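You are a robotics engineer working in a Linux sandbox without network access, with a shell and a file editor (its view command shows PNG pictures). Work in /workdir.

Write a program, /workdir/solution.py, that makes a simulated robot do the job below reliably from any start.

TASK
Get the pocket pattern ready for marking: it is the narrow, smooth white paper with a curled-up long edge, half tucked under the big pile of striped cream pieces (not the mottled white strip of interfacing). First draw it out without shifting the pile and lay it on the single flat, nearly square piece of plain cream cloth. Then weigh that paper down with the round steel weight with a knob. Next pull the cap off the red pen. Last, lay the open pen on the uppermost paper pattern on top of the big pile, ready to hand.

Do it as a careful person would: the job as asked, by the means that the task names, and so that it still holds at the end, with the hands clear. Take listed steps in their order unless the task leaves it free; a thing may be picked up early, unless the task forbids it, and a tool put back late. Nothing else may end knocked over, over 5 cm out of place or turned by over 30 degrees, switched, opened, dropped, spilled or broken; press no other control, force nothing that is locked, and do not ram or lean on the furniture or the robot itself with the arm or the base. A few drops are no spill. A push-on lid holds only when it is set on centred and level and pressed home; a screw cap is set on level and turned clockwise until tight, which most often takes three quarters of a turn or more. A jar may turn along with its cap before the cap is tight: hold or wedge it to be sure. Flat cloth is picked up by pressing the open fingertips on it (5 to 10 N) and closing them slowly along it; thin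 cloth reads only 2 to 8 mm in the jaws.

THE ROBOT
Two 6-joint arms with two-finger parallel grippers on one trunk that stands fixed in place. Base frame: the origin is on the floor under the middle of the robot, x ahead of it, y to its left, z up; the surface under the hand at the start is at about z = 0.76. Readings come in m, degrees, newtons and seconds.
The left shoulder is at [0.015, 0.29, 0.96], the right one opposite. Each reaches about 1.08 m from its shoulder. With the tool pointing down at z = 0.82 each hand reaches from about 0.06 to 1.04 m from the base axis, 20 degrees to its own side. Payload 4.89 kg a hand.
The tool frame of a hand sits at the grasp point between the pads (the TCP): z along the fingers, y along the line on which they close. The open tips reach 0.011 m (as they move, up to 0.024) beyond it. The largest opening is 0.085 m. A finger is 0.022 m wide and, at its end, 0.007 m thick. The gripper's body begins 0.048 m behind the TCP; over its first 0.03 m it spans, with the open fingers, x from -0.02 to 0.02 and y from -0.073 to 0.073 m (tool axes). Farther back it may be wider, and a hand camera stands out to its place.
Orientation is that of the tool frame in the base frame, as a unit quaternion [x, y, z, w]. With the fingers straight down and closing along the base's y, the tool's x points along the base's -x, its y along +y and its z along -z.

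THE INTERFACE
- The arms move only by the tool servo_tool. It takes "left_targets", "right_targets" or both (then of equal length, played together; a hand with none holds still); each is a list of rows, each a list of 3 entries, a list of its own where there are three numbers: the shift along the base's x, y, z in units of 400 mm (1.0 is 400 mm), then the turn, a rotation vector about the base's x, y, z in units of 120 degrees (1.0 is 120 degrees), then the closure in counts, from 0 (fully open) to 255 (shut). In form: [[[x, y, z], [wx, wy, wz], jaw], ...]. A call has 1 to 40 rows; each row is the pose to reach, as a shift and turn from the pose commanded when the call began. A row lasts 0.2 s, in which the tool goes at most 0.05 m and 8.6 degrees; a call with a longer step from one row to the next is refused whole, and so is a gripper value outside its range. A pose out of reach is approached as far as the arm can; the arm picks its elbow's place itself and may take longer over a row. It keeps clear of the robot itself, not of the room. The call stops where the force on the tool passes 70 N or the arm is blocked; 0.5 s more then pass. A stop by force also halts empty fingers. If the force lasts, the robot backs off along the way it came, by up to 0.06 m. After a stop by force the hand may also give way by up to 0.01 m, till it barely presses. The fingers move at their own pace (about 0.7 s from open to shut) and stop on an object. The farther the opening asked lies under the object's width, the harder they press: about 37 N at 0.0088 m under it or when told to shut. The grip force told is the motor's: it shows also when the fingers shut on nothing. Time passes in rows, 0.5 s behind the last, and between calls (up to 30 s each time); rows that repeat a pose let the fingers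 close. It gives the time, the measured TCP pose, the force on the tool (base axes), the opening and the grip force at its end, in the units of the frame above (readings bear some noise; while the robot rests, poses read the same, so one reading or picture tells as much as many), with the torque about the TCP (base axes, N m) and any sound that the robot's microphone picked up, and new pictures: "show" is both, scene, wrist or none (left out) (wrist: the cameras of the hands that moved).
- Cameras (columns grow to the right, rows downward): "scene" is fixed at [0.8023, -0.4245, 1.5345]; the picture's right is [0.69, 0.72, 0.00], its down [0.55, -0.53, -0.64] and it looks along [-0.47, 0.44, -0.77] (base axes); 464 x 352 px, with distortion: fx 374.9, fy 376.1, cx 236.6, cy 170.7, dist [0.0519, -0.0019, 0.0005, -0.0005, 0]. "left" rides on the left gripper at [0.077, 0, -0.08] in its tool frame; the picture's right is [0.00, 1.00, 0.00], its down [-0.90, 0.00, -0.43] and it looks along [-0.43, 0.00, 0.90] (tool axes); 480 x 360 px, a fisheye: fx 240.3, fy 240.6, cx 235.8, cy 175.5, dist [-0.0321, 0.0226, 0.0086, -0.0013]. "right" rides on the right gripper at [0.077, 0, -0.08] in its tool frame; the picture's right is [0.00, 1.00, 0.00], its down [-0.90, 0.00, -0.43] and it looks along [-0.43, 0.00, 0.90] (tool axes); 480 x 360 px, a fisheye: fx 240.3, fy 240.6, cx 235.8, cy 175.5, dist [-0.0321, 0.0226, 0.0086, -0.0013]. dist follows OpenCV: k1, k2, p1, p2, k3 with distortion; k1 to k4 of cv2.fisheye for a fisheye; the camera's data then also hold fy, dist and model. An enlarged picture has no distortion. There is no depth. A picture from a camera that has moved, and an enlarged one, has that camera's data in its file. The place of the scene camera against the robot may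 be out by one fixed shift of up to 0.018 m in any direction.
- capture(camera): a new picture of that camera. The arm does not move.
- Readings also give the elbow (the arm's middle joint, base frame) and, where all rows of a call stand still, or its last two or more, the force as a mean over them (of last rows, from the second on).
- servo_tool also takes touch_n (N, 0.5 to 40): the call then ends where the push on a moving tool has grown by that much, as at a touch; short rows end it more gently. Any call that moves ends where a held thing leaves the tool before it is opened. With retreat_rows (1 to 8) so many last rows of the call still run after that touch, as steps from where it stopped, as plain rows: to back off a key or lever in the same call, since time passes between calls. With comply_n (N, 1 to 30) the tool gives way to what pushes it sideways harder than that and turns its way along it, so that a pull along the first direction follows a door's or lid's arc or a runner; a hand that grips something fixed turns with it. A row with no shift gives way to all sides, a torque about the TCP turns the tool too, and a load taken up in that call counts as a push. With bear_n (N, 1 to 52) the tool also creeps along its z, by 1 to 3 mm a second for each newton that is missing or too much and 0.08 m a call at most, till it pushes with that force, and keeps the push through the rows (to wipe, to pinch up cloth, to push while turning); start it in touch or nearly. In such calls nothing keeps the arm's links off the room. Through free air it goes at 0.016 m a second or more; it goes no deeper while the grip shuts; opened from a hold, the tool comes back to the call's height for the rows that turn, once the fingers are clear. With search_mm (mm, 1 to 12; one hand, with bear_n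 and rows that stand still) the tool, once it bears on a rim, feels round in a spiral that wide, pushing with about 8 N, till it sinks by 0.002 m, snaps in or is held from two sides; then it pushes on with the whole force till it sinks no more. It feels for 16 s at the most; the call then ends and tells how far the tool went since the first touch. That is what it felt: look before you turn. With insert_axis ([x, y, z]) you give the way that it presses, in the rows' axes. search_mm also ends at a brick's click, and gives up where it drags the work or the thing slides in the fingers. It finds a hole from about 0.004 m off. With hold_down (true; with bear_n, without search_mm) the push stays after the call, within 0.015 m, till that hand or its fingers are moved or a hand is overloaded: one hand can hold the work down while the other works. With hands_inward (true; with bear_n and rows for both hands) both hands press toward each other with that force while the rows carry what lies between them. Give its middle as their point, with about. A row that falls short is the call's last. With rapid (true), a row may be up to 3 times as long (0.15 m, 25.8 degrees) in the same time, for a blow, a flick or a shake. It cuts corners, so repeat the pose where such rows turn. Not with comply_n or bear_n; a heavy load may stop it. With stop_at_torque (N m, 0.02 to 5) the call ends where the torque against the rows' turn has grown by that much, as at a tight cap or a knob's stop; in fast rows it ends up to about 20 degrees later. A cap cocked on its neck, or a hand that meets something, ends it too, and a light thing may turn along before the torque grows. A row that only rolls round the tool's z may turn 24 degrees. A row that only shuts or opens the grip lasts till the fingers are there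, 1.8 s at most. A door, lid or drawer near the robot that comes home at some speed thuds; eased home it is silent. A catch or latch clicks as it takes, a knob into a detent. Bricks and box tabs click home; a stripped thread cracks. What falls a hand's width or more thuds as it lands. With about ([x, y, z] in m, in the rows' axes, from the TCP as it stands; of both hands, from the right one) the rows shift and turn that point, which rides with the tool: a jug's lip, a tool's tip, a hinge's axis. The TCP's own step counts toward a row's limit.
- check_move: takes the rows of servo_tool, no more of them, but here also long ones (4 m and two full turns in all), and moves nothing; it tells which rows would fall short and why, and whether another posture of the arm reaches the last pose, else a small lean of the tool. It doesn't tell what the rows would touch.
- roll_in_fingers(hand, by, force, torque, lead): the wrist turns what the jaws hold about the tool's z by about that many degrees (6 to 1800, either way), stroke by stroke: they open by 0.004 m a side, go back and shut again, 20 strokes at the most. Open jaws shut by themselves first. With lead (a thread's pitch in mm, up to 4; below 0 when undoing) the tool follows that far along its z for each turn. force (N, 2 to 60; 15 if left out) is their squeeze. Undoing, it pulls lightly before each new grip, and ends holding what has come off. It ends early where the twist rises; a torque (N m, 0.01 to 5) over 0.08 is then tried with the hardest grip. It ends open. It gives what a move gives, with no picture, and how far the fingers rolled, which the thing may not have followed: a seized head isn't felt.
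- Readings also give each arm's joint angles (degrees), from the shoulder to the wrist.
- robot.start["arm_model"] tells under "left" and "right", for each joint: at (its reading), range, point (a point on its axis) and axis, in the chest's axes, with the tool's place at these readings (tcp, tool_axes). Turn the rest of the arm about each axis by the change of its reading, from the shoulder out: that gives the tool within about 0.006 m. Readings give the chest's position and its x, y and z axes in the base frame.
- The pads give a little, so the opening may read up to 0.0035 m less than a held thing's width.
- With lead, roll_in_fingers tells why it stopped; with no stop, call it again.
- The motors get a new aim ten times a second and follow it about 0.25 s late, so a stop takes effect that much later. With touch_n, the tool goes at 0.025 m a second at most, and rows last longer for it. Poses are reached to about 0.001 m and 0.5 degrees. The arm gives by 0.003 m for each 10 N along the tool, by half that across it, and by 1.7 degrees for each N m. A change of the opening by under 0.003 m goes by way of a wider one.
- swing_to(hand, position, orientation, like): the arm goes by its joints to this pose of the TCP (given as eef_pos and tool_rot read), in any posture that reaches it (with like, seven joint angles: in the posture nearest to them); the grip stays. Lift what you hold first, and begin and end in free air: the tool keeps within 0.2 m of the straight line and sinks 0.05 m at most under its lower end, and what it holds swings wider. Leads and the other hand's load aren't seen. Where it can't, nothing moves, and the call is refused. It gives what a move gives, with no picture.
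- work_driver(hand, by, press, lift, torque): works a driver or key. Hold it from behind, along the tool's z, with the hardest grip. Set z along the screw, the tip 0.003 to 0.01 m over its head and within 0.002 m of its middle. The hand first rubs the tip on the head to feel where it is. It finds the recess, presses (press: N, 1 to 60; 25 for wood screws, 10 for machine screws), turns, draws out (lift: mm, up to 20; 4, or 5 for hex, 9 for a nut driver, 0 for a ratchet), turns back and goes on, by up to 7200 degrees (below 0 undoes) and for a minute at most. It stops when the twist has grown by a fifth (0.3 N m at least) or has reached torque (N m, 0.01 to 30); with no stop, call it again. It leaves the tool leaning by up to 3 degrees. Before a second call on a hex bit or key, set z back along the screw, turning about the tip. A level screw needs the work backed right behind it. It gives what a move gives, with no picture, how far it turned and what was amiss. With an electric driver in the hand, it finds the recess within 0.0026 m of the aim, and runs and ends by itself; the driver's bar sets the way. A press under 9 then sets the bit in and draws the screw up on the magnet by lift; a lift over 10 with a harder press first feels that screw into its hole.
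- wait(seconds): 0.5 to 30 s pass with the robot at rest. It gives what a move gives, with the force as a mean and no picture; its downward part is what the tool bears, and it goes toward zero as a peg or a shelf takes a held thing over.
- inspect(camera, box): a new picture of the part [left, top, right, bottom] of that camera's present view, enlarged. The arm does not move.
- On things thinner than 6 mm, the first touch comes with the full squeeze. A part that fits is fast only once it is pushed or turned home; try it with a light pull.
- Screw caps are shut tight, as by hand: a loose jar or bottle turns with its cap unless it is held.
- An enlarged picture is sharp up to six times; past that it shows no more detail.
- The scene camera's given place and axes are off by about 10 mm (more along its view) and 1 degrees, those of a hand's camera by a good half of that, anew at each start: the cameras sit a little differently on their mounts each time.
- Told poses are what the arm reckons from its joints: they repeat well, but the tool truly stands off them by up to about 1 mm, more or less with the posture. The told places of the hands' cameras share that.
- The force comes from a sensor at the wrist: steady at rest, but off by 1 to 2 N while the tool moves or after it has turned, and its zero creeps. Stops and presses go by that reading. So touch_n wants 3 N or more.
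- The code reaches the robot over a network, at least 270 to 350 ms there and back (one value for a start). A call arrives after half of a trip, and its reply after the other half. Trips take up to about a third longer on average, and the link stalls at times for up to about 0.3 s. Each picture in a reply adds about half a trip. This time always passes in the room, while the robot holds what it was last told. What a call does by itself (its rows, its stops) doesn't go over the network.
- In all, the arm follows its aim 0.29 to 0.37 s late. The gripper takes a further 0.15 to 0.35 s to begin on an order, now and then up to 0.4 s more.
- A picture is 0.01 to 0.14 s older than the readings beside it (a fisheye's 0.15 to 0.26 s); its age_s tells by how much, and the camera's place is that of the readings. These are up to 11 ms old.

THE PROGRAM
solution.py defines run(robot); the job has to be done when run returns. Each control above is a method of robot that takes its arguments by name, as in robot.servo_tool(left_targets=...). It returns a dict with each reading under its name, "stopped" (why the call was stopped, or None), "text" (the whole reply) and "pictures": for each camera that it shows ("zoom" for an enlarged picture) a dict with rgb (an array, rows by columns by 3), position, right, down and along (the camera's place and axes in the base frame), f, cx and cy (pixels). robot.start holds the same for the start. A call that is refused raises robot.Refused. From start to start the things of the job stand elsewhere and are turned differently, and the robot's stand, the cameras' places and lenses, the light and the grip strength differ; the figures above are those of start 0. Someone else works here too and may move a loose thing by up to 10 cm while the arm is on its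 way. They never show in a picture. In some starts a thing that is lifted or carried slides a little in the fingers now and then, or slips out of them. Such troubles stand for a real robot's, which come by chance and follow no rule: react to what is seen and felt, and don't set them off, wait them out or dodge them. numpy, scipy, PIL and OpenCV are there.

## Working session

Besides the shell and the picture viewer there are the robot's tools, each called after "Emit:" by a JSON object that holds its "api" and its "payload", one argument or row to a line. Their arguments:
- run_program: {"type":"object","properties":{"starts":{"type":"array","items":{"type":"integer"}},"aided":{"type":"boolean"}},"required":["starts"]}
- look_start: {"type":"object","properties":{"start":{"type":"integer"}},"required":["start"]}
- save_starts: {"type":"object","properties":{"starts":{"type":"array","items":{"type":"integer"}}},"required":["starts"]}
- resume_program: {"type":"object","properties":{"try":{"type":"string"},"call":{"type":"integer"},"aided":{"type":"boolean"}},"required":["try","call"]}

Start 0 reads:
clock: 0.0
left_eef_pos: [0.5503, 0.1076, 0.9868]
left_tool_rot: [0.001, 1.0, 0.0, 0.001]
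left_contact_force: [0.0, 0.0, 0.0]
left_ft_torque: [0.0, 0.0, 0.0]
left_finger_gap: 0.0851
left_grip_force: 0.1
left_joint angles: [19.2, 13.7, 0.0, 97.8, 111.6, 90.0, 19.1]
left_elbow: [0.153, 0.3799, 1.3729]
right_eef_pos: [0.5603, -0.4376, 0.9898]
right_tool_rot: [0.001, 1.0, 0.0, 0.0]
right_contact_force: [0.0, 0.0, 0.0]
right_ft_torque: [0.0, 0.0, 0.0]
right_finger_gap: 0.0851
right_grip_force: 0.0
right_joint angles: [-17.6, 2.9, 0.0, 110.1, 113.0, 90.0, -17.5]
right_elbow: [0.0821, -0.42, 1.384]
chest position: [-0.0002, 0.0002, 0.96]
chest axes: [[1.0, 0.0, 0.0], [0.0, 1.0, 0.0], [0.0, 0.0, 1.0]]
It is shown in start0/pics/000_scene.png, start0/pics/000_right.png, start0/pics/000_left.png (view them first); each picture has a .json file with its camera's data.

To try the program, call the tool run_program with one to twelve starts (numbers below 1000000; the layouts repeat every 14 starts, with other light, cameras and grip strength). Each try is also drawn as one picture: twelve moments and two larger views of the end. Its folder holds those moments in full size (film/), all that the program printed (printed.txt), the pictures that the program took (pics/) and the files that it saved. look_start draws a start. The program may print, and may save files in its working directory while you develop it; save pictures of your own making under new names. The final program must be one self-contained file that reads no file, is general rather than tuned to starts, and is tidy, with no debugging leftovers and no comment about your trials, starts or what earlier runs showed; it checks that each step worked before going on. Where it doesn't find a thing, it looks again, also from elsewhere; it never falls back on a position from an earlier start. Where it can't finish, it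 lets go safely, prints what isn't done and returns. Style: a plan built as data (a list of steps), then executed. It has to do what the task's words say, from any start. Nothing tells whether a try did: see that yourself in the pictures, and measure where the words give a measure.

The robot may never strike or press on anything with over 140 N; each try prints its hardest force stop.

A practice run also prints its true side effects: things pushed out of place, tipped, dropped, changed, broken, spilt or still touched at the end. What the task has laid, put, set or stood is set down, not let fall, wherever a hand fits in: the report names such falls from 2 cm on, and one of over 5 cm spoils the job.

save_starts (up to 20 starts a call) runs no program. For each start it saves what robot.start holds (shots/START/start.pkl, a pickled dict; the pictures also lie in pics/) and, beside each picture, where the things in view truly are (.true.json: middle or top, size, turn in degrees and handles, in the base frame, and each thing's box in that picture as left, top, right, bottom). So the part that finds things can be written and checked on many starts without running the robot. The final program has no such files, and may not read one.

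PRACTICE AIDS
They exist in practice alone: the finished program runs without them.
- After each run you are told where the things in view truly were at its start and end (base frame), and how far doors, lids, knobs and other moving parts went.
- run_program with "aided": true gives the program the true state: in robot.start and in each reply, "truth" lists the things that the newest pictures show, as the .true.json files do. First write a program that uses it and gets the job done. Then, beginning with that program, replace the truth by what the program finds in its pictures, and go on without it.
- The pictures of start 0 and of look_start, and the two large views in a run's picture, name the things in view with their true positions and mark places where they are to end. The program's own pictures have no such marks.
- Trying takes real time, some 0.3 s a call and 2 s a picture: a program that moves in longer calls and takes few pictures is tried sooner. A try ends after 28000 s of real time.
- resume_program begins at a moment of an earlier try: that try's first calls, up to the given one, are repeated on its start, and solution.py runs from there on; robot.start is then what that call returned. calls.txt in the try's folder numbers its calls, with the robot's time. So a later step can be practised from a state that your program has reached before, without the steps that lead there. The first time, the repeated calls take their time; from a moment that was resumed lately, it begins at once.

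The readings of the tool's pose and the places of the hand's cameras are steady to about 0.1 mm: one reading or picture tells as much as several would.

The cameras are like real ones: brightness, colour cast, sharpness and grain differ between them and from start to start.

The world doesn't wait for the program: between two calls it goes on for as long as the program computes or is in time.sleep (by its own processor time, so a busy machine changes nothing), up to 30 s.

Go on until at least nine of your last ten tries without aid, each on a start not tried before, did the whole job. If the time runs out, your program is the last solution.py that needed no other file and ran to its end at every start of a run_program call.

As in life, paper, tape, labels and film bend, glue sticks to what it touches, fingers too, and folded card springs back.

```bash
cd /workdir; ls -laR . | head -50; cat start0/pics/*.json; nproc; free -g; python3 -c "import cv2, scipy, numpy, sys; print(cv2.__version__, scipy.__version__, numpy.__version__, sys.version)"; pip list 2>/dev/null
```

```text
.:
total 16
drwxr-xr-x  4 agent agent 4096 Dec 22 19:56 .
drwxr-xr-x 22 root  root  4096 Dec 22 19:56 ..
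drwxr-xr-x  2 agent agent 4096 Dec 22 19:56 pics
drwxr-xr-x  3 agent agent 4096 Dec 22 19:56 start0

./pics:
total 8
drwxr-xr-x 2 agent agent 4096 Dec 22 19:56 .
drwxr-xr-x 4 agent agent 4096 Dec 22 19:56 ..

./start0:
total 12
drwxr-xr-x 3 agent agent 4096 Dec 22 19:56 .
drwxr-xr-x 4 agent agent 4096 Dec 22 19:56 ..
drwxr-xr-x 2 agent agent 4096 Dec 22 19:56 pics

./start0/pics:
total 760
drwxr-xr-x 2 agent agent   4096 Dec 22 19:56 .
drwxr-xr-x 3 agent agent   4096 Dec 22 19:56 ..
-rw-r--r-- 1 agent agent    270 Jan  1  1970 000_left.json
-rw-r--r-- 1 agent agent 267095 Jan  1  1970 000_left.png
-rw-r--r-- 1 agent agent    273 Jan  1  1970 000_right.json
-rw-r--r-- 1 agent agent 246334 Jan  1  1970 000_right.png
-rw-r--r-- 1 agent agent    274 Jan  1  1970 000_scene.json
-rw-r--r-- 1 agent agent 236070 Jan  1  1970 000_scene.png
{"position": [0.4728, 0.1087, 1.0668], "right": [0.0017, 1.0, 0.0], "down": [0.9021, -0.0015, 0.4316], "along": [0.4316, -0.0007, -0.9021], "f": 240.3, "cx": 235.8, "cy": 175.5, "fy": 240.6, "dist": [-0.0321, 0.0226, 0.0086, -0.0013], "model": "fisheye", "age_s": 0.199}{"position": [0.4836, -0.4372, 1.0695], "right": [0.0016, 1.0, 0.0016], "down": [0.9022, -0.0021, 0.4313], "along": [0.4313, 0.0008, -0.9022], "f": 240.3, "cx": 235.8, "cy": 175.5, "fy": 240.6, "dist": [-0.0321, 0.0226, 0.0086, -0.0013], "model": "fisheye", "age_s": 0.208}{"position": [0.8023, -0.4245, 1.5345], "right": [0.69, 0.7238, 0.0], "down": [0.5544, -0.5285, -0.6429], "along": [-0.4653, 0.4436, -0.766], "f": 374.9, "cx": 236.6, "cy": 170.7, "fy": 376.1, "dist": [0.0519, -0.0019, 0.0005, -0.0005, 0], "model": "radial", "age_s": 0.079}2
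               total        used        free      shared  buff/cache   available
Mem:               3           0           3           0           0           3
Swap:              0           0           0
4.12.0 1.16.1 2.3.5 3.13.15 (main, Aug  5 2026, 12:25:43) [GCC 15.3.0]
```

View /workdir/start0/pics/000_scene.png

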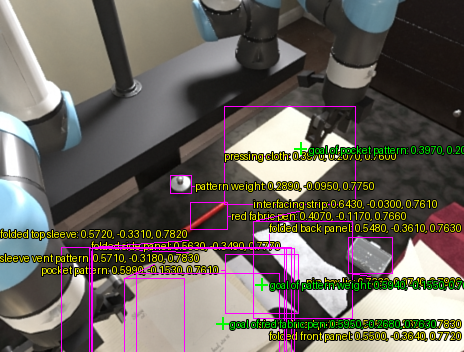

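View /workdir/start0/pics/000_right.png

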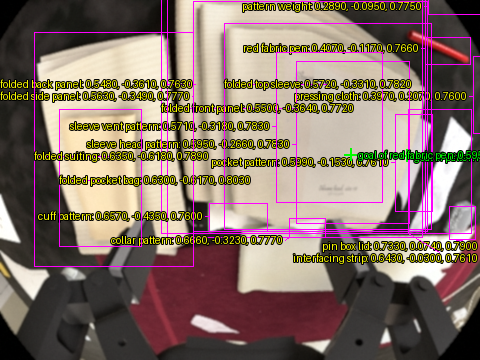

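View /workdir/start0/pics/000_left.png

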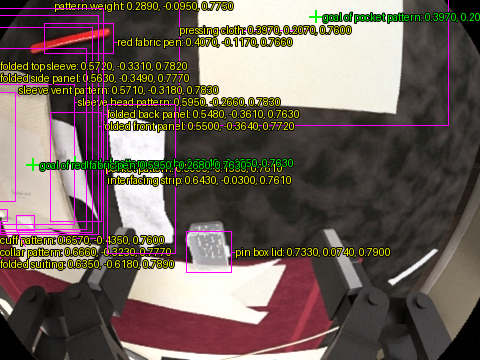

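Emit:
{"api": "save_starts", "payload": {
  "starts": [0,1,2,3,4,5,6,7,8,9,10,11,12,13]
}}

```text
shots/0: start.pkl, pics/000_scene.true.json, pics/000_right.true.json, pics/000_left.true.json
shots/1: start.pkl, pics/000_scene.true.json, pics/000_right.true.json, pics/000_left.true.json
shots/2: start.pkl, pics/000_scene.true.json, pics/000_right.true.json, pics/000_left.true.json
shots/3: start.pkl, pics/000_scene.true.json, pics/000_right.true.json, pics/000_left.true.json
shots/4: start.pkl, pics/000_scene.true.json, pics/000_right.true.json, pics/000_left.true.json
shots/5: start.pkl, pics/000_scene.true.json, pics/000_right.true.json, pics/000_left.true.json
shots/6: start.pkl, pics/000_scene.true.json, pics/000_right.true.json, pics/000_left.true.json
shots/7: start.pkl, pics/000_scene.true.json, pics/000_right.true.json, pics/000_left.true.json
shots/8: start.pkl, pics/000_scene.true.json, pics/000_right.true.json, pics/000_left.true.json
shots/9: start.pkl, pics/000_scene.true.json, pics/000_right.true.json, pics/000_left.true.json
shots/10: start.pkl, pics/000_scene.true.json, pics/000_right.true.json, pics/000_left.true.json
shots/11: start.pkl, pics/000_scene.true.json, pics/000_right.true.json, pics/000_left.true.json
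shots/12: start.pkl, pics/000_scene.true.json, pics/000_right.true.json, pics/000_left.true.json
shots/13: start.pkl, pics/000_scene.true.json, pics/000_right.true.json, pics/000_left.true.json
```

```bash
cd /workdir; ls -R shots/0; cat shots/0/pics/000_scene.true.json; echo; python3 -c "
import pickle
d=pickle.load(open('shots/0/start.pkl','rb'))
for k,v in d.items():
    if k=='pictures':
        for c,p in v.items(): print(c,{a:(b.shape if a=='rgb' else b) for a,b in p.items()})
    else: print(k,':',v)
"
```

```text
shots/0:
pics
start.pkl

shots/0/pics:
000_left.json
000_left.png
000_left.true.json
000_right.json
000_right.png
000_right.true.json
000_scene.json
000_scene.png
000_scene.true.json
{"time_s": 0.0, "things": [{"name": "pocket pattern", "centre": [0.599, -0.153, 0.761], "corners": [[0.536, -0.121, 0.768], [0.513, -0.194, 0.76], [0.653, -0.184, 0.76], [0.706, -0.125, 0.762]], "top_z": 0.768, "own_corners": [[0.653, -0.184, 0.76], [0.706, -0.125, 0.762], [0.536, -0.121, 0.768], [0.513, -0.194, 0.76]], "lies_open": 1.0, "box": [225, 254, 298, 313]}, {"name": "pressing cloth", "centre": [0.397, 0.207, 0.76], "corners": [[0.275, 0.345, 0.761], [0.28, 0.065, 0.761], [0.52, 0.07, 0.76], [0.514, 0.349, 0.76]], "top_z": 0.762, "own_corners": [[0.52, 0.07, 0.76], [0.514, 0.349, 0.76], [0.275, 0.345, 0.761], [0.28, 0.065, 0.761]], "lies_open": 1.0, "box": [224, 106, 355, 204]}, {"name": "pattern weight", "centre": [0.289, -0.095, 0.775], "size": [0.052, 0.052, 0.03], "yaw": -175.0, "tilt": 0, "foot_top_z": [0.76, 0.79], "box": [170, 175, 191, 193]}, {"name": "red fabric pen", "centre": [0.407, -0.117, 0.766], "size": [0.011, 0.01, 0.135], "yaw": -180.0, "tilt": 89, "foot_top_z": [0.759, 0.773], "box": [190, 202, 227, 229]}, {"name": "sleeve head pattern", "centre":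 [0.595, -0.266, 0.783], "corners": [[0.538, -0.189, 0.783], [0.474, -0.348, 0.783], [0.664, -0.345, 0.783], [0.701, -0.182, 0.783]], "top_z": 0.783, "own_corners": [[0.664, -0.345, 0.783], [0.701, -0.182, 0.783], [0.538, -0.189, 0.783], [0.474, -0.348, 0.783]], "lies_open": 1.0, "box": [136, 273, 279, 353]}, {"name": "folded front panel", "centre": [0.55, -0.364, 0.772], "corners": [[0.378, -0.511, 0.785], [0.656, -0.506, 0.783], [0.734, -0.184, 0.769], [0.466, -0.168, 0.767]], "top_z": 0.793, "own_corners": [[0.724, -0.179, 0.767], [0.734, -0.184, 0.769], [0.472, -0.169, 0.77], [0.466, -0.168, 0.767]], "lies_open": 0.53, "box": [61, 247, 291, 355]}, {"name": "sleeve vent pattern", "centre": [0.571, -0.318, 0.783], "corners": [[0.489, -0.258, 0.783], [0.464, -0.386, 0.783], [0.664, -0.376, 0.783], [0.673, -0.254, 0.783]], "top_z": 0.783, "own_corners": [[0.664, -0.376, 0.783], [0.673, -0.254, 0.783], [0.489, -0.258, 0.783], [0.464, -0.386, 0.783]], "lies_open": 1.0, "box": [124, 278, 184, 354]}, {"name": "folded side panel", "centre": [0.563, -0.349, 0.777], "corners": [[0.408, -0.481, 0.789], [0.667, -0.47, 0.78], [0.721, -0.184, 0.775], [0.471, -0.169, 0.773]], "top_z": 0.793, "own_corners": [[0.711, -0.179, 0.772], [0.721, -0.184, 0.775], [0.477, -0.169, 0.775], [0.471, -0.169, 0.773]], "lies_open": 0.54, "box": [91, 248, 286, 354]}, {"name": "folded top sleeve", "centre": [0.572, -0.331, 0.782], "corners": [[0.479, -0.163, 0.778], [0.44, -0.453, 0.791], [0.679, -0.44, 0.784], [0.712, -0.178, 0.78]], "top_z": 0.8, "own_corners": [[0.701, -0.173, 0.777], [0.712, -0.178, 0.78], [0.485, -0.163, 0.781], [0.479, -0.163, 0.778]], "lies_open": 0.54, "box": [92, 247, 284, 354]}, {"name": "folded back panel", "centre": [0.548, -0.361, 0.763], "corners": [[0.366, -0.509, 0.767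], [0.666, -0.499, 0.767], [0.746, -0.186, 0.764], [0.46, -0.171, 0.761]], "top_z": 0.772, "own_corners": [[0.736, -0.182, 0.761], [0.746, -0.186, 0.764], [0.466, -0.172, 0.764], [0.46, -0.171, 0.761]], "lies_open": 0.55, "box": [89, 248, 294, 354]}, {"name": "cuff pattern", "centre": [0.657, -0.435, 0.76], "corners": [[0.582, -0.389, 0.76], [0.588, -0.478, 0.76], [0.739, -0.483, 0.76], [0.72, -0.388, 0.76]], "top_z": 0.76, "own_corners": [[0.739, -0.483, 0.76], [0.72, -0.388, 0.76], [0.582, -0.389, 0.76], [0.588, -0.478, 0.76]], "lies_open": 1.0}, {"name": "collar pattern", "centre": [0.666, -0.323, 0.777], "corners": [[0.602, -0.352, 0.777], [0.712, -0.356, 0.777], [0.735, -0.308, 0.777], [0.615, -0.275, 0.777]], "top_z": 0.777, "own_corners": [[0.712, -0.356, 0.777], [0.735, -0.308, 0.777], [0.615, -0.275, 0.777], [0.602, -0.352, 0.777]], "lies_open": 1.0}, {"name": "pin box lid", "centre": [0.733, 0.074, 0.79], "handles": [[0.729, 0.103, 0.789]], "moves": "turns", "axis": [0.99, 0.12, 0.0], "pivot": [0.736, 0.045, 0.788], "now": -0.0, "shut_open": [0.0, 175.0], "box": [348, 237, 392, 273]}, {"name": "folded pocket bag", "centre": [0.63, -0.617, 0.803], "corners": [[0.533, -0.559, 0.808], [0.53, -0.689, 0.798], [0.733, -0.687, 0.808], [0.72, -0.586, 0.808]], "top_z": 0.815, "own_corners": [[0.53, -0.689, 0.798], [0.532, -0.678, 0.8], [0.734, -0.676, 0.81], [0.733, -0.687, 0.808]], "lies_open": 0.54}, {"name": "folded suiting", "centre": [0.635, -0.618, 0.789], "corners": [[0.442, -0.527, 0.786], [0.465, -0.721, 0.791], [0.773, -0.72, 0.803], [0.743, -0.52, 0.775]], "top_z": 0.812, "own_corners": [[0.446, -0.524, 0.776], [0.442, -0.527, 0.786], [0.465, -0.721, 0.791], [0.475, -0.72, 0.783]], "lies_open": 0.52}, {"name": "interfacing strip", "centre": [0.643, -0.03, 0.761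], "corners": [[0.516, -0.063, 0.761], [0.759, -0.081, 0.764], [0.74, 0.008, 0.76], [0.548, 0.022, 0.762]], "top_z": 0.764, "own_corners": [[0.759, -0.081, 0.764], [0.74, 0.008, 0.76], [0.548, 0.022, 0.762], [0.516, -0.063, 0.761]], "lies_open": 1.0, "box": [253, 221, 352, 318]}]}
stopped : None
text : clock: 0.0
left_eef_pos: [0.5503, 0.1076, 0.9868]
left_tool_rot: [0.001, 1.0, 0.0, 0.001]
left_contact_force: [0.0, 0.0, 0.0]
left_ft_torque: [0.0, 0.0, 0.0]
left_finger_gap: 0.0851
left_grip_force: 0.1
left_joint angles: [19.2, 13.7, 0.0, 97.8, 111.6, 90.0, 19.1]
left_elbow: [0.153, 0.3799, 1.3729]
right_eef_pos: [0.5603, -0.4376, 0.9898]
right_tool_rot: [0.001, 1.0, 0.0, 0.0]
right_contact_force: [0.0, 0.0, 0.0]
right_ft_torque: [0.0, 0.0, 0.0]
right_finger_gap: 0.0851
right_grip_force: 0.0
right_joint angles: [-17.6, 2.9, 0.0, 110.1, 113.0, 90.0, -17.5]
right_elbow: [0.0821, -0.42, 1.384]
chest position: [-0.0002, 0.0002, 0.96]
chest axes: [[1.0, 0.0, 0.0], [0.0, 1.0, 0.0], [0.0, 0.0, 1.0]]
clock : 0.0
left_eef_pos : [0.5503, 0.1076, 0.9868]
left_tool_rot : [0.001, 1.0, 0.0, 0.001]
left_contact_force : [0.0, 0.0, 0.0]
left_ft_torque : [0.0, 0.0, 0.0]
left_finger_gap : 0.0851
left_grip_force : 0.1
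left_joint angles : [19.2, 13.7, 0.0, 97.8, 111.6, 90.0, 19.1]
left_elbow : [0.153, 0.3799, 1.3729]
right_eef_pos : [0.5603, -0.4376, 0.9898]
right_tool_rot : [0.001, 1.0, 0.0, 0.0]
right_contact_force : [0.0, 0.0, 0.0]
right_ft_torque : [0.0, 0.0, 0.0]
right_finger_gap : 0.0851
right_grip_force : 0.0
right_joint angles : [-17.6, 2.9, 0.0, 110.1, 113.0, 90.0, -17.5]
right_elbow : [0.0821, -0.42, 1.384]
chest position : [-0.0002, 0.0002, 0.96]
chest axes : [[1.0, 0.0, 0.0], [0.0, 1.0, 0.0], [0.0, 0.0, 1.0]]
scene {'position': array([ 0.8023, -0.4245,  1.5345]), 'right': array([0.69  , 0.7238, 0.    ]), 'down': array([ 0.5544, -0.5285, -0.6429]), 'along': array([-0.4653,  0.4436, -0.766 ]), 'f': 374.9, 'cx': 236.6, 'cy': 170.7, 'fy': 376.1, 'dist': array([ 0.0519, -0.0019,  0.0005, -0.0005,  0.    ]), 'model': 'radial', 'age_s': 0.079, 'rgb': (352, 464, 3)}
right {'position': array([ 0.4836, -0.4372,  1.0695]), 'right': array([0.0016, 1.    , 0.0016]), 'down': array([ 0.9022, -0.0021,  0.4313]), 'along': array([ 4.313e-01,  8.000e-04, -9.022e-01]), 'f': 240.3, 'cx': 235.8, 'cy': 175.5, 'fy': 240.6, 'dist': array([-0.0321,  0.0226,  0.0086, -0.0013]), 'model': 'fisheye', 'age_s': 0.208, 'rgb': (360, 480, 3)}
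left {'position': array([0.4728, 0.1087, 1.0668]), 'right': array([0.0017, 1.    , 0.    ]), 'down': array([ 0.9021, -0.0015,  0.4316]), 'along': array([ 4.316e-01, -7.000e-04, -9.021e-01]), 'f': 240.3, 'cx': 235.8, 'cy': 175.5, 'fy': 240.6, 'dist': array([-0.0321,  0.0226,  0.0086, -0.0013]), 'model': 'fisheye', 'age_s': 0.199, 'rgb': (360, 480, 3)}
arm_model : {'left': {'at': [19.18, 13.72, 0.0, 97.85, 111.64, 89.98, 19.11], 'range': [[-170.0, 170.0], [-95.0, 112.0], [0.0, 0.0], [2.0, 164.0], [-66.0, 273.0], [-170.0, 170.0], [-175.0, 175.0]], 'point': [[0.06, 0.42, 0.0], [0.0147, 0.2897, 0.0], [0.0147, 0.2897, 0.0], [0.1529, 0.3803, 0.4129], [0.4972, 0.2605, 0.2688], [0.4555, 0.1406, 0.2688], [0.5501, 0.1077, 0.1689]], 'axis': [[0.0, 0.0, -1.0], [0.3285, 0.9445, 0.0], [0.0, 0.0, 0.0], [0.3285, 0.9445, 0.0], [-0.3285, -0.9445, 0.0], [0.9445, -0.3285, 0.0013], [-0.0011, 0.0008, 1.0]], 'slides': [False, False, False, False, False, False, False], 'tcp': [0.5502, 0.1076, 0.0269], 'tool_axes': [[-1.0, 0.0012, -0.0011], [0.0012, 1.0, -0.0008], [0.0011, -0.0008, -1.0]]}, 'right': {'at': [-17.57, 2.87, 0.0, 110.06, 112.96, 89.96, -17.49], 'range': [[-170.0, 170.0], [-95.0, 112.0], [0.0, 0.0], [2.0, 164.0], [-66.0, 273.0], [-170.0, 170.0], [-175.0, 175.0]], 'point': [[0.06, -0.42, 0.0], [0.1017, -0.2884, 0.0], [0.1017, -0.2884, 0.0], [0.0824, -0.4197, 0.4245], [0.4266, -0.5287, 0.2718], [0.4649, -0.4076, 0.2718], [0.5603, -0.4378, 0.1718]], 'axis': [[0.0, 0.0, 1.0], [0.3019, 0.9534, 0.0], [0.0, 0.0, 0.0], [0.3019, 0.9534, 0.0], [-0.3019, -0.9534, 0.0], [-0.9534, 0.3019, -0.0005], [0.0007, 0.0006, -1.0]], 'slides': [False, False, False, False, False, False, False], 'tcp': [0.5604, -0.4377, 0.0298], 'tool_axes': [[-1.0, 0.0014, -0.0007], [0.0014, 1.0, 0.0006], [0.0007, 0.0006, -1.0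]]}}
```

```bash
cd /workdir; mkdir -p dev; cat > dev/mont.py <<'E'
import pickle,sys,cv2,numpy as np
def mont(starts,out):
    rows=[]
    for s in starts:
        d=pickle.load(open(f'shots/{s}/start.pkl','rb'))
        ims=[]
        for c in ['scene','right','left']:
            im=d['pictures'][c]['rgb'][:,:,::-1]
            p=np.zeros((360,480,3),np.uint8);p[:im.shape[0],:im.shape[1]]=im
            cv2.putText(p,f'{s} {c}',(5,15),0,0.5,(0,255,0),1)
            ims.append(p)
        rows.append(np.hstack(ims))
    cv2.imwrite(out,np.vstack(rows))
if __name__=='__main__':
    mont([int(a) for a in sys.argv[2:]],sys.argv[1])
E
python3 dev/mont.py dev/m0.png 0 1 2 3; python3 dev/mont.py dev/m1.png 4 5 6 7;python3 dev/mont.py dev/m2.png 8 9 10; python3 dev/mont.py dev/m3.png 11 12 13
python3 - <<'E'
import json,pickle
for s in range(14):
    T={}
    for c in ['scene','left','right']:
        for t in json.load(open(f'shots/{s}/pics/000_{c}.true.json'))['things']: T[t['name']]=t
    d=pickle.load(open(f'shots/{s}/start.pkl','rb'))
    print(s,d['left_eef_pos'],d['right_eef_pos'],d['pictures']['scene']['position'], d['chest position'])
    for n in ['pocket pattern','pressing cloth','pattern weight','red fabric pen','sleeve head pattern','sleeve vent pattern','folded top sleeve','folded back panel','interfacing strip']:
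        t=T.get(n)
        if t: print('   ',n,t['centre'],t.get('own_corners',''),t.get('yaw',''),t.get('top_z',''),t.get('size',''))
    print('   ',[k for k in T])
E
```

```text
0 [0.5503, 0.1076, 0.9868] [0.5603, -0.4376, 0.9898] [ 0.8023 -0.4245  1.5345] [-0.0002, 0.0002, 0.96]
    pocket pattern [0.599, -0.153, 0.761] [[0.653, -0.184, 0.76], [0.706, -0.125, 0.762], [0.536, -0.121, 0.768], [0.513, -0.194, 0.76]]  0.768 
    pressing cloth [0.397, 0.207, 0.76] [[0.52, 0.07, 0.76], [0.514, 0.349, 0.76], [0.275, 0.345, 0.761], [0.28, 0.065, 0.761]]  0.762 
    pattern weight [0.289, -0.095, 0.775]  -175.0  [0.052, 0.052, 0.03]
    red fabric pen [0.407, -0.117, 0.766]  -180.0  [0.011, 0.01, 0.135]
    sleeve head pattern [0.595, -0.266, 0.783] [[0.664, -0.345, 0.783], [0.701, -0.182, 0.783], [0.538, -0.189, 0.783], [0.474, -0.348, 0.783]]  0.783 
    sleeve vent pattern [0.571, -0.318, 0.783] [[0.664, -0.376, 0.783], [0.673, -0.254, 0.783], [0.489, -0.258, 0.783], [0.464, -0.386, 0.783]]  0.783 
    folded top sleeve [0.572, -0.331, 0.782] [[0.701, -0.173, 0.777], [0.712, -0.178, 0.78], [0.485, -0.163, 0.781], [0.479, -0.163, 0.778]]  0.8 
    folded back panel [0.548, -0.361, 0.763] [[0.736, -0.182, 0.761], [0.746, -0.186, 0.764], [0.466, -0.172, 0.764], [0.46, -0.171, 0.761]]  0.772 
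    interfacing strip [0.643, -0.03, 0.761] [[0.759, -0.081, 0.764], [0.74, 0.008, 0.76], [0.548, 0.022, 0.762], [0.516, -0.063, 0.761]]  0.764 
    ['pocket pattern', 'pressing cloth', 'pattern weight', 'red fabric pen', 'sleeve head pattern', 'folded front panel', 'sleeve vent pattern', 'folded side panel', 'folded top sleeve', 'folded back panel', 'cuff pattern', 'collar pattern', 'pin box lid', 'folded pocket bag', 'folded suiting', 'interfacing strip']
1 [0.5696, 0.2065, 1.0557] [0.6514, -0.3656, 1.0302] [-0.0386  0.5759  1.3343] [0.0003, 0.0, 0.96]
    pocket pattern [0.599, -0.103, 0.761] [[0.653, -0.133, 0.76], [0.706, -0.074, 0.762], [0.536, -0.071, 0.768], [0.513, -0.144, 0.76]]  0.768 
    pressing cloth [0.397, 0.258, 0.76] [[0.52, 0.12, 0.76], [0.514, 0.399, 0.76], [0.275, 0.395, 0.761], [0.28, 0.115, 0.761]]  0.762 
    pattern weight [0.346, 0.019, 0.775]  111.0  [0.052, 0.052, 0.03]
    red fabric pen [0.407, -0.067, 0.766]  -180.0  [0.011, 0.01, 0.135]
    sleeve head pattern [0.595, -0.216, 0.783] [[0.664, -0.295, 0.783], [0.701, -0.131, 0.783], [0.538, -0.139, 0.783], [0.474, -0.297, 0.783]]  0.783 
    sleeve vent pattern [0.572, -0.268, 0.783] [[0.664, -0.326, 0.783], [0.673, -0.203, 0.783], [0.489, -0.208, 0.783], [0.465, -0.336, 0.783]]  0.783 
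    folded top sleeve [0.572, -0.281, 0.782] [[0.701, -0.123, 0.777], [0.712, -0.128, 0.78], [0.485, -0.113, 0.781], [0.479, -0.112, 0.778]]  0.8 
    folded back panel [0.548, -0.311, 0.763] [[0.736, -0.131, 0.761], [0.746, -0.135, 0.764], [0.466, -0.121, 0.764], [0.46, -0.121, 0.761]]  0.772 
    ['pocket pattern', 'pressing cloth', 'pattern weight', 'red fabric pen', 'sleeve head pattern', 'collar pattern', 'cuff pattern', 'sleeve vent pattern', 'folded top sleeve', 'folded side panel', 'folded front panel', 'folded back panel', 'folded pocket bag', 'folded suiting', 'pin box lid', 'pin box']
2 [0.5442, 0.1343, 1.0696] [0.5707, -0.3631, 1.0483] [0.9538 0.1442 1.4398] [0.0003, 0.0001, 0.96]
    pocket pattern [0.599, -0.153, 0.761] [[0.653, -0.184, 0.76], [0.706, -0.125, 0.762], [0.536, -0.121, 0.768], [0.513, -0.194, 0.76]]  0.768 
    pressing cloth [0.397, 0.207, 0.76] [[0.52, 0.07, 0.76], [0.514, 0.349, 0.76], [0.275, 0.345, 0.761], [0.28, 0.065, 0.761]]  0.762 
    pattern weight [0.304, -0.203, 0.775]  137.0  [0.052, 0.052, 0.03]
    red fabric pen [0.407, -0.117, 0.766]  -180.0  [0.011, 0.01, 0.135]
    sleeve head pattern [0.595, -0.266, 0.783] [[0.664, -0.345, 0.783], [0.701, -0.182, 0.783], [0.538, -0.189, 0.783], [0.474, -0.348, 0.783]]  0.783 
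    sleeve vent pattern [0.571, -0.318, 0.783] [[0.664, -0.376, 0.783], [0.673, -0.254, 0.783], [0.489, -0.258, 0.783], [0.464, -0.386, 0.783]]  0.783 
    folded top sleeve [0.572, -0.331, 0.782] [[0.701, -0.173, 0.777], [0.712, -0.178, 0.78], [0.485, -0.163, 0.781], [0.479, -0.163, 0.778]]  0.8 
    folded back panel [0.548, -0.361, 0.763] [[0.736, -0.182, 0.761], [0.746, -0.186, 0.764], [0.466, -0.172, 0.764], [0.46, -0.171, 0.761]]  0.772 
    interfacing strip [0.643, -0.03, 0.761] [[0.759, -0.081, 0.764], [0.74, 0.008, 0.76], [0.548, 0.022, 0.762], [0.516, -0.063, 0.761]]  0.764 
    ['pocket pattern', 'pressing cloth', 'pattern weight', 'red fabric pen', 'sleeve head pattern', 'sleeve vent pattern', 'folded top sleeve', 'folded side panel', 'folded front panel', 'folded back panel', 'collar pattern', 'cuff pattern', 'pin box lid', 'pin box', 'interfacing strip', 'folded pocket bag']
3 [0.5386, 0.1559, 1.0802] [0.6054, -0.286, 1.0376] [0.9902 0.1243 1.4095] [-0.0002, -0.0, 0.9599]
    pocket pattern [0.599, -0.103, 0.761] [[0.653, -0.134, 0.76], [0.706, -0.075, 0.762], [0.536, -0.071, 0.768], [0.513, -0.144, 0.76]]  0.768 
    pressing cloth [0.397, 0.257, 0.76] [[0.52, 0.12, 0.76], [0.514, 0.399, 0.76], [0.275, 0.395, 0.761], [0.28, 0.115, 0.761]]  0.762 
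    pattern weight [0.339, -0.035, 0.775]  -59.0  [0.052, 0.052, 0.03]
    red fabric pen [0.407, -0.067, 0.766]  -180.0  [0.011, 0.01, 0.135]
    sleeve head pattern [0.595, -0.216, 0.783] [[0.664, -0.295, 0.783], [0.701, -0.132, 0.783], [0.538, -0.139, 0.783], [0.474, -0.298, 0.783]]  0.783 
    sleeve vent pattern [0.571, -0.268, 0.783] [[0.664, -0.326, 0.783], [0.673, -0.204, 0.783], [0.489, -0.208, 0.783], [0.464, -0.336, 0.783]]  0.783 
    folded top sleeve [0.572, -0.281, 0.782] [[0.701, -0.123, 0.777], [0.712, -0.128, 0.78], [0.485, -0.113, 0.781], [0.479, -0.113, 0.778]]  0.8 
    folded back panel [0.548, -0.311, 0.763] [[0.736, -0.132, 0.761], [0.746, -0.136, 0.764], [0.466, -0.122, 0.764], [0.46, -0.121, 0.761]]  0.772 
    interfacing strip [0.643, 0.02, 0.761] [[0.759, -0.031, 0.764], [0.74, 0.058, 0.76], [0.548, 0.072, 0.762], [0.516, -0.013, 0.761]]  0.764 
    ['pocket pattern', 'pressing cloth', 'pattern weight', 'red fabric pen', 'sleeve head pattern', 'sleeve vent pattern', 'folded top sleeve', 'folded side panel', 'collar pattern', 'folded front panel', 'folded back panel', 'cuff pattern', 'pin box lid', 'interfacing strip', 'pin box', 'pen cap']
4 [0.6176, 0.1789, 1.0365] [0.7031, -0.3262, 1.0014] [ 1.2282 -0.3627  1.7307] [-0.0, -0.0, 0.9602]
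    pocket pattern [0.599, -0.103, 0.761] [[0.653, -0.133, 0.76], [0.706, -0.074, 0.762], [0.536, -0.071, 0.768], [0.513, -0.144, 0.76]]  0.768 
    pressing cloth [0.397, 0.258, 0.76] [[0.52, 0.12, 0.76], [0.514, 0.399, 0.76], [0.275, 0.395, 0.761], [0.28, 0.115, 0.761]]  0.762 
    pattern weight [0.28, -0.051, 0.775]  30.0  [0.052, 0.052, 0.03]
    red fabric pen [0.407, -0.067, 0.766]  -180.0  [0.011, 0.01, 0.135]
    sleeve head pattern [0.595, -0.216, 0.783] [[0.664, -0.295, 0.783], [0.701, -0.131, 0.783], [0.538, -0.139, 0.783], [0.474, -0.297, 0.783]]  0.783 
    sleeve vent pattern [0.572, -0.268, 0.783] [[0.664, -0.326, 0.783], [0.673, -0.203, 0.783], [0.489, -0.208, 0.783], [0.465, -0.336, 0.783]]  0.783 
    folded top sleeve [0.572, -0.281, 0.782] [[0.701, -0.123, 0.777], [0.712, -0.128, 0.78], [0.485, -0.113, 0.781], [0.479, -0.112, 0.778]]  0.8 
    folded back panel [0.548, -0.311, 0.763] [[0.736, -0.131, 0.761], [0.746, -0.135, 0.764], [0.466, -0.121, 0.764], [0.46, -0.121, 0.761]]  0.772 
    interfacing strip [0.643, 0.02, 0.761] [[0.759, -0.03, 0.764], [0.74, 0.058, 0.76], [0.548, 0.072, 0.762], [0.516, -0.013, 0.761]]  0.764 
    ['pocket pattern', 'pressing cloth', 'pattern weight', 'red fabric pen', 'sleeve head pattern', 'collar pattern', 'cuff pattern', 'sleeve vent pattern', 'folded top sleeve', 'folded side panel', 'folded front panel', 'pin box lid', 'folded back panel', 'pin box', 'interfacing strip', 'folded pocket bag']
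5 [0.5129, 0.2259, 1.0796] [0.6958, -0.2488, 1.0197] [ 0.3463 -0.6897  1.3845] [-0.0, 0.0002, 0.96]
    pocket pattern [0.549, -0.103, 0.761] [[0.603, -0.134, 0.76], [0.656, -0.075, 0.762], [0.486, -0.071, 0.768], [0.463, -0.144, 0.76]]  0.768 
    pressing cloth [0.347, 0.257, 0.76] [[0.47, 0.12, 0.76], [0.464, 0.399, 0.76], [0.225, 0.395, 0.761], [0.23, 0.115, 0.761]]  0.762 
    pattern weight [0.313, 0.055, 0.775]  -48.0  [0.052, 0.052, 0.03]
    red fabric pen [0.357, -0.067, 0.766]  -180.0  [0.011, 0.01, 0.135]
    sleeve head pattern [0.545, -0.216, 0.783] [[0.614, -0.295, 0.783], [0.651, -0.132, 0.783], [0.488, -0.139, 0.783], [0.424, -0.298, 0.783]]  0.783 
    sleeve vent pattern [0.521, -0.268, 0.783] [[0.614, -0.326, 0.783], [0.623, -0.204, 0.783], [0.439, -0.208, 0.783], [0.414, -0.336, 0.783]]  0.783 
    folded top sleeve [0.522, -0.281, 0.782] [[0.651, -0.123, 0.777], [0.662, -0.128, 0.78], [0.435, -0.113, 0.781], [0.429, -0.113, 0.778]]  0.8 
    folded back panel [0.498, -0.311, 0.763] [[0.686, -0.132, 0.761], [0.696, -0.136, 0.764], [0.416, -0.122, 0.764], [0.41, -0.121, 0.761]]  0.772 
    interfacing strip [0.593, 0.02, 0.761] [[0.709, -0.031, 0.764], [0.69, 0.058, 0.76], [0.498, 0.072, 0.762], [0.466, -0.013, 0.761]]  0.764 
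    ['pocket pattern', 'pressing cloth', 'pattern weight', 'red fabric pen', 'sleeve head pattern', 'collar pattern', 'sleeve vent pattern', 'folded top sleeve', 'cuff pattern', 'folded side panel', 'folded front facing', 'folded front panel', 'folded back panel', 'pin box lid', 'pin box', 'interfacing strip']
6 [0.6367, 0.1845, 1.0454] [0.6565, -0.3021, 1.005] [ 0.9429 -0.371   1.4118] [-0.0002, -0.0001, 0.9599]
    pocket pattern [0.599, -0.103, 0.761] [[0.653, -0.134, 0.76], [0.706, -0.075, 0.762], [0.536, -0.071, 0.768], [0.513, -0.144, 0.76]]  0.768 
    pressing cloth [0.397, 0.257, 0.76] [[0.52, 0.12, 0.76], [0.514, 0.399, 0.76], [0.275, 0.395, 0.761], [0.28, 0.115, 0.761]]  0.762 
    pattern weight [0.451, 0.056, 0.775]  44.0  [0.052, 0.052, 0.03]
    red fabric pen [0.407, -0.067, 0.766]  -180.0  [0.011, 0.01, 0.135]
    sleeve head pattern [0.595, -0.216, 0.783] [[0.664, -0.295, 0.783], [0.701, -0.132, 0.783], [0.538, -0.139, 0.783], [0.474, -0.298, 0.783]]  0.783 
    sleeve vent pattern [0.571, -0.268, 0.783] [[0.664, -0.326, 0.783], [0.673, -0.204, 0.783], [0.489, -0.208, 0.783], [0.464, -0.336, 0.783]]  0.783 
    folded top sleeve [0.572, -0.281, 0.782] [[0.701, -0.123, 0.777], [0.712, -0.128, 0.78], [0.485, -0.113, 0.781], [0.479, -0.113, 0.778]]  0.8 
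    folded back panel [0.548, -0.311, 0.763] [[0.736, -0.132, 0.761], [0.746, -0.136, 0.764], [0.466, -0.122, 0.764], [0.46, -0.121, 0.761]]  0.772 
    interfacing strip [0.643, 0.02, 0.761] [[0.759, -0.031, 0.764], [0.74, 0.058, 0.76], [0.548, 0.072, 0.762], [0.516, -0.013, 0.761]]  0.764 
    ['pocket pattern', 'pressing cloth', 'pattern weight', 'red fabric pen', 'sleeve head pattern', 'collar pattern', 'sleeve vent pattern', 'folded top sleeve', 'folded side panel', 'folded front panel', 'cuff pattern', 'folded back panel', 'pin box lid', 'pin box', 'interfacing strip', 'folded pocket bag']
7 [0.6262, 0.1572, 1.0127] [0.5488, -0.2936, 0.9993] [ 0.8681 -0.0408  1.4924] [-0.0, -0.0001, 0.9599]
    pocket pattern [0.549, -0.153, 0.761] [[0.603, -0.184, 0.76], [0.656, -0.125, 0.762], [0.486, -0.121, 0.768], [0.463, -0.194, 0.76]]  0.768 
    pressing cloth [0.347, 0.207, 0.76] [[0.47, 0.07, 0.76], [0.464, 0.349, 0.76], [0.225, 0.345, 0.761], [0.23, 0.065, 0.761]]  0.762 
    pattern weight [0.212, 0.022, 0.775]  -162.0  [0.052, 0.052, 0.03]
    red fabric pen [0.357, -0.117, 0.766]  -180.0  [0.011, 0.01, 0.135]
    sleeve head pattern [0.545, -0.266, 0.783] [[0.614, -0.345, 0.783], [0.651, -0.182, 0.783], [0.488, -0.189, 0.783], [0.424, -0.348, 0.783]]  0.783 
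    sleeve vent pattern [0.521, -0.318, 0.783] [[0.614, -0.376, 0.783], [0.623, -0.254, 0.783], [0.439, -0.258, 0.783], [0.414, -0.386, 0.783]]  0.783 
    folded top sleeve [0.522, -0.331, 0.782] [[0.651, -0.173, 0.777], [0.662, -0.178, 0.78], [0.435, -0.163, 0.781], [0.429, -0.163, 0.778]]  0.8 
    folded back panel [0.498, -0.361, 0.763] [[0.686, -0.182, 0.761], [0.696, -0.186, 0.764], [0.416, -0.172, 0.764], [0.41, -0.171, 0.761]]  0.772 
    interfacing strip [0.593, -0.03, 0.761] [[0.709, -0.081, 0.764], [0.69, 0.008, 0.76], [0.498, 0.022, 0.762], [0.466, -0.063, 0.761]]  0.764 
    ['pocket pattern', 'pressing cloth', 'pattern weight', 'red fabric pen', 'sleeve head pattern', 'sleeve vent pattern', 'folded top sleeve', 'folded side panel', 'collar pattern', 'folded front panel', 'pin box lid', 'folded back panel', 'pin box', 'cuff pattern', 'interfacing strip', 'pen cap']
8 [0.5445, 0.1323, 1.0317] [0.5836, -0.4239, 1.041] [ 1.0664 -0.0047  1.3653] [0.0001, -0.0002, 0.9601]
    pocket pattern [0.549, -0.103, 0.761] [[0.603, -0.134, 0.76], [0.656, -0.075, 0.762], [0.486, -0.071, 0.768], [0.463, -0.144, 0.76]]  0.768 
    pressing cloth [0.347, 0.257, 0.76] [[0.47, 0.12, 0.76], [0.464, 0.399, 0.76], [0.225, 0.395, 0.761], [0.23, 0.115, 0.761]]  0.762 
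    pattern weight [0.24, -0.155, 0.775]  0.0  [0.052, 0.052, 0.03]
    red fabric pen [0.357, -0.067, 0.766]  -180.0  [0.011, 0.01, 0.135]
    sleeve head pattern [0.545, -0.216, 0.783] [[0.614, -0.295, 0.783], [0.651, -0.132, 0.783], [0.488, -0.139, 0.783], [0.424, -0.298, 0.783]]  0.783 
    sleeve vent pattern [0.521, -0.268, 0.783] [[0.614, -0.326, 0.783], [0.623, -0.204, 0.783], [0.439, -0.208, 0.783], [0.414, -0.336, 0.783]]  0.783 
    folded top sleeve [0.522, -0.281, 0.782] [[0.651, -0.123, 0.777], [0.662, -0.128, 0.78], [0.435, -0.113, 0.781], [0.429, -0.113, 0.778]]  0.8 
    interfacing strip [0.593, 0.02, 0.761] [[0.709, -0.031, 0.764], [0.69, 0.058, 0.76], [0.498, 0.072, 0.762], [0.466, -0.013, 0.761]]  0.764 
    ['pocket pattern', 'pressing cloth', 'pattern weight', 'red fabric pen', 'sleeve head pattern', 'pin box lid', 'cuff pattern', 'folded pocket bag', 'folded suiting', 'pin box', 'interfacing strip', 'collar pattern', 'sleeve vent pattern', 'folded side panel', 'folded front panel', 'folded top sleeve']
9 [0.6417, 0.2744, 1.0126] [0.5177, -0.2141, 1.0208] [ 1.0425 -0.0574  1.3329] [-0.0001, -0.0, 0.9599]
    pocket pattern [0.599, -0.103, 0.761] [[0.653, -0.134, 0.76], [0.706, -0.075, 0.762], [0.536, -0.071, 0.768], [0.513, -0.144, 0.76]]  0.768 
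    pressing cloth [0.397, 0.257, 0.76] [[0.52, 0.12, 0.76], [0.514, 0.399, 0.76], [0.275, 0.395, 0.761], [0.28, 0.115, 0.761]]  0.762 
    pattern weight [0.323, -0.08, 0.775]  23.0  [0.052, 0.052, 0.03]
    red fabric pen [0.407, -0.067, 0.766]  -180.0  [0.011, 0.01, 0.135]
    sleeve head pattern [0.595, -0.216, 0.783] [[0.664, -0.295, 0.783], [0.701, -0.132, 0.783], [0.538, -0.139, 0.783], [0.474, -0.298, 0.783]]  0.783 
    sleeve vent pattern [0.571, -0.268, 0.783] [[0.664, -0.326, 0.783], [0.673, -0.204, 0.783], [0.489, -0.208, 0.783], [0.464, -0.336, 0.783]]  0.783 
    folded top sleeve [0.572, -0.281, 0.782] [[0.701, -0.123, 0.777], [0.712, -0.128, 0.78], [0.485, -0.113, 0.781], [0.479, -0.113, 0.778]]  0.8 
    folded back panel [0.548, -0.311, 0.763] [[0.736, -0.132, 0.761], [0.746, -0.136, 0.764], [0.466, -0.122, 0.764], [0.46, -0.121, 0.761]]  0.772 
    interfacing strip [0.643, 0.02, 0.761] [[0.759, -0.031, 0.764], [0.74, 0.058, 0.76], [0.548, 0.072, 0.762], [0.516, -0.013, 0.761]]  0.764 
    ['pocket pattern', 'pressing cloth', 'pattern weight', 'red fabric pen', 'sleeve head pattern', 'sleeve vent pattern', 'folded top sleeve', 'folded side panel', 'folded front panel', 'folded back panel', 'pin box lid', 'collar pattern', 'pen cap', 'pin box', 'cuff pattern', 'interfacing strip']
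10 [0.5538, 0.085, 1.0682] [0.5953, -0.3009, 0.9857] [ 1.009  -0.1165  1.4324] [-0.0002, -0.0001, 0.96]
    pocket pattern [0.649, -0.153, 0.761] [[0.703, -0.183, 0.76], [0.756, -0.124, 0.762], [0.586, -0.121, 0.768], [0.563, -0.194, 0.76]]  0.768 
    pressing cloth [0.447, 0.208, 0.76] [[0.57, 0.07, 0.76], [0.564, 0.349, 0.76], [0.325, 0.345, 0.761], [0.33, 0.065, 0.761]]  0.762 
    pattern weight [0.326, -0.085, 0.775]  -32.0  [0.052, 0.052, 0.03]
    red fabric pen [0.457, -0.117, 0.766]  -180.0  [0.011, 0.01, 0.135]
    sleeve head pattern [0.645, -0.266, 0.783] [[0.714, -0.345, 0.783], [0.751, -0.181, 0.783], [0.588, -0.189, 0.783], [0.524, -0.347, 0.783]]  0.783 
    sleeve vent pattern [0.622, -0.318, 0.783] [[0.714, -0.376, 0.783], [0.723, -0.253, 0.783], [0.539, -0.258, 0.783], [0.515, -0.386, 0.783]]  0.783 
    folded top sleeve [0.622, -0.331, 0.782] [[0.751, -0.173, 0.777], [0.762, -0.178, 0.78], [0.535, -0.163, 0.781], [0.529, -0.162, 0.778]]  0.8 
    folded back panel [0.598, -0.361, 0.763] [[0.786, -0.181, 0.761], [0.796, -0.185, 0.764], [0.516, -0.171, 0.764], [0.51, -0.171, 0.761]]  0.772 
    interfacing strip [0.693, -0.03, 0.761] [[0.809, -0.08, 0.764], [0.79, 0.008, 0.76], [0.598, 0.022, 0.762], [0.566, -0.063, 0.761]]  0.764 
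    ['pocket pattern', 'pressing cloth', 'pattern weight', 'red fabric pen', 'sleeve head pattern', 'sleeve vent pattern', 'folded top sleeve', 'folded side panel', 'folded front panel', 'folded back panel', 'collar pattern', 'cuff pattern', 'pen cap', 'interfacing strip', 'pin box lid', 'pin box']
11 [0.5942, 0.2128, 1.0323] [0.5595, -0.3178, 1.0005] [0.9661 0.2741 1.8559] [0.0001, -0.0, 0.9602]
    pocket pattern [0.599, -0.103, 0.761] [[0.653, -0.133, 0.76], [0.706, -0.074, 0.762], [0.536, -0.071, 0.768], [0.513, -0.144, 0.76]]  0.768 
    pressing cloth [0.397, 0.258, 0.76] [[0.52, 0.12, 0.76], [0.514, 0.399, 0.76], [0.275, 0.395, 0.761], [0.28, 0.115, 0.761]]  0.762 
    pattern weight [0.461, 0.076, 0.775]  -60.0  [0.052, 0.052, 0.03]
    red fabric pen [0.407, -0.067, 0.766]  -180.0  [0.011, 0.01, 0.135]
    sleeve head pattern [0.595, -0.216, 0.783] [[0.664, -0.295, 0.783], [0.701, -0.131, 0.783], [0.538, -0.139, 0.783], [0.474, -0.297, 0.783]]  0.783 
    sleeve vent pattern [0.572, -0.268, 0.783] [[0.664, -0.326, 0.783], [0.673, -0.203, 0.783], [0.489, -0.208, 0.783], [0.465, -0.336, 0.783]]  0.783 
    folded top sleeve [0.572, -0.281, 0.782] [[0.701, -0.123, 0.777], [0.712, -0.128, 0.78], [0.485, -0.113, 0.781], [0.479, -0.112, 0.778]]  0.8 
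    folded back panel [0.548, -0.311, 0.763] [[0.736, -0.131, 0.761], [0.746, -0.135, 0.764], [0.466, -0.121, 0.764], [0.46, -0.121, 0.761]]  0.772 
    ['pocket pattern', 'pressing cloth', 'pattern weight', 'red fabric pen', 'sleeve head pattern', 'sleeve vent pattern', 'folded top sleeve', 'folded side panel', 'folded front panel', 'folded back panel', 'collar pattern', 'cuff pattern', 'pin box lid', 'pin box', 'folded suiting', 'folded pocket bag']
12 [0.7175, 0.324, 0.9773] [0.6842, -0.3997, 1.0337] [ 0.9677 -0.2305  1.6009] [-0.0, -0.0001, 0.96]
    pocket pattern [0.549, -0.103, 0.761] [[0.603, -0.134, 0.76], [0.656, -0.075, 0.762], [0.486, -0.071, 0.768], [0.463, -0.144, 0.76]]  0.768 
    pressing cloth [0.347, 0.257, 0.76] [[0.47, 0.12, 0.76], [0.464, 0.399, 0.76], [0.225, 0.395, 0.761], [0.23, 0.115, 0.761]]  0.762 
    pattern weight [0.428, 0.037, 0.775]  -126.0  [0.052, 0.052, 0.03]
    red fabric pen [0.357, -0.067, 0.766]  -180.0  [0.011, 0.01, 0.135]
    sleeve head pattern [0.545, -0.216, 0.783] [[0.614, -0.295, 0.783], [0.651, -0.132, 0.783], [0.488, -0.139, 0.783], [0.424, -0.298, 0.783]]  0.783 
    sleeve vent pattern [0.521, -0.268, 0.783] [[0.614, -0.326, 0.783], [0.623, -0.204, 0.783], [0.439, -0.208, 0.783], [0.414, -0.336, 0.783]]  0.783 
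    folded top sleeve [0.522, -0.281, 0.782] [[0.651, -0.123, 0.777], [0.662, -0.128, 0.78], [0.435, -0.113, 0.781], [0.429, -0.113, 0.778]]  0.8 
    folded back panel [0.498, -0.311, 0.763] [[0.686, -0.132, 0.761], [0.696, -0.136, 0.764], [0.416, -0.122, 0.764], [0.41, -0.121, 0.761]]  0.772 
    ['pocket pattern', 'pressing cloth', 'pattern weight', 'red fabric pen', 'sleeve head pattern', 'pin box lid', 'cuff pattern', 'pin box', 'collar pattern', 'folded pocket bag', 'folded suiting', 'sleeve vent pattern', 'folded top sleeve', 'folded side panel', 'folded front panel', 'folded back panel']
13 [0.6038, 0.2516, 1.0323] [0.5656, -0.2423, 1.0395] [ 0.8216 -0.1895  1.5433] [-0.0002, 0.0, 0.96]
    pocket pattern [0.649, -0.053, 0.761] [[0.703, -0.084, 0.76], [0.756, -0.025, 0.762], [0.586, -0.021, 0.768], [0.563, -0.094, 0.76]]  0.768 
    pressing cloth [0.447, 0.307, 0.76] [[0.57, 0.17, 0.76], [0.564, 0.449, 0.76], [0.325, 0.445, 0.761], [0.33, 0.165, 0.761]]  0.762 
    pattern weight [0.368, -0.024, 0.775]  172.0  [0.052, 0.052, 0.03]
    red fabric pen [0.457, -0.017, 0.766]  -180.0  [0.011, 0.01, 0.135]
    sleeve head pattern [0.645, -0.166, 0.783] [[0.714, -0.245, 0.783], [0.751, -0.082, 0.783], [0.588, -0.089, 0.783], [0.524, -0.248, 0.783]]  0.783 
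    sleeve vent pattern [0.621, -0.218, 0.783] [[0.714, -0.276, 0.783], [0.723, -0.154, 0.783], [0.539, -0.158, 0.783], [0.514, -0.286, 0.783]]  0.783 
    folded top sleeve [0.622, -0.231, 0.782] [[0.751, -0.073, 0.777], [0.762, -0.078, 0.78], [0.535, -0.063, 0.781], [0.529, -0.063, 0.778]]  0.8 
    folded back panel [0.598, -0.261, 0.763] [[0.786, -0.082, 0.761], [0.796, -0.086, 0.764], [0.516, -0.072, 0.764], [0.51, -0.071, 0.761]]  0.772 
    interfacing strip [0.693, 0.07, 0.761] [[0.809, 0.019, 0.764], [0.79, 0.108, 0.76], [0.598, 0.122, 0.762], [0.566, 0.037, 0.761]]  0.764 
    ['pocket pattern', 'pressing cloth', 'pattern weight', 'red fabric pen', 'sleeve head pattern', 'sleeve vent pattern', 'folded top sleeve', 'folded side panel', 'folded front panel', 'folded back panel', 'collar pattern', 'pin box lid', 'cuff pattern', 'pin box', 'pen cap', 'interfacing strip']
```

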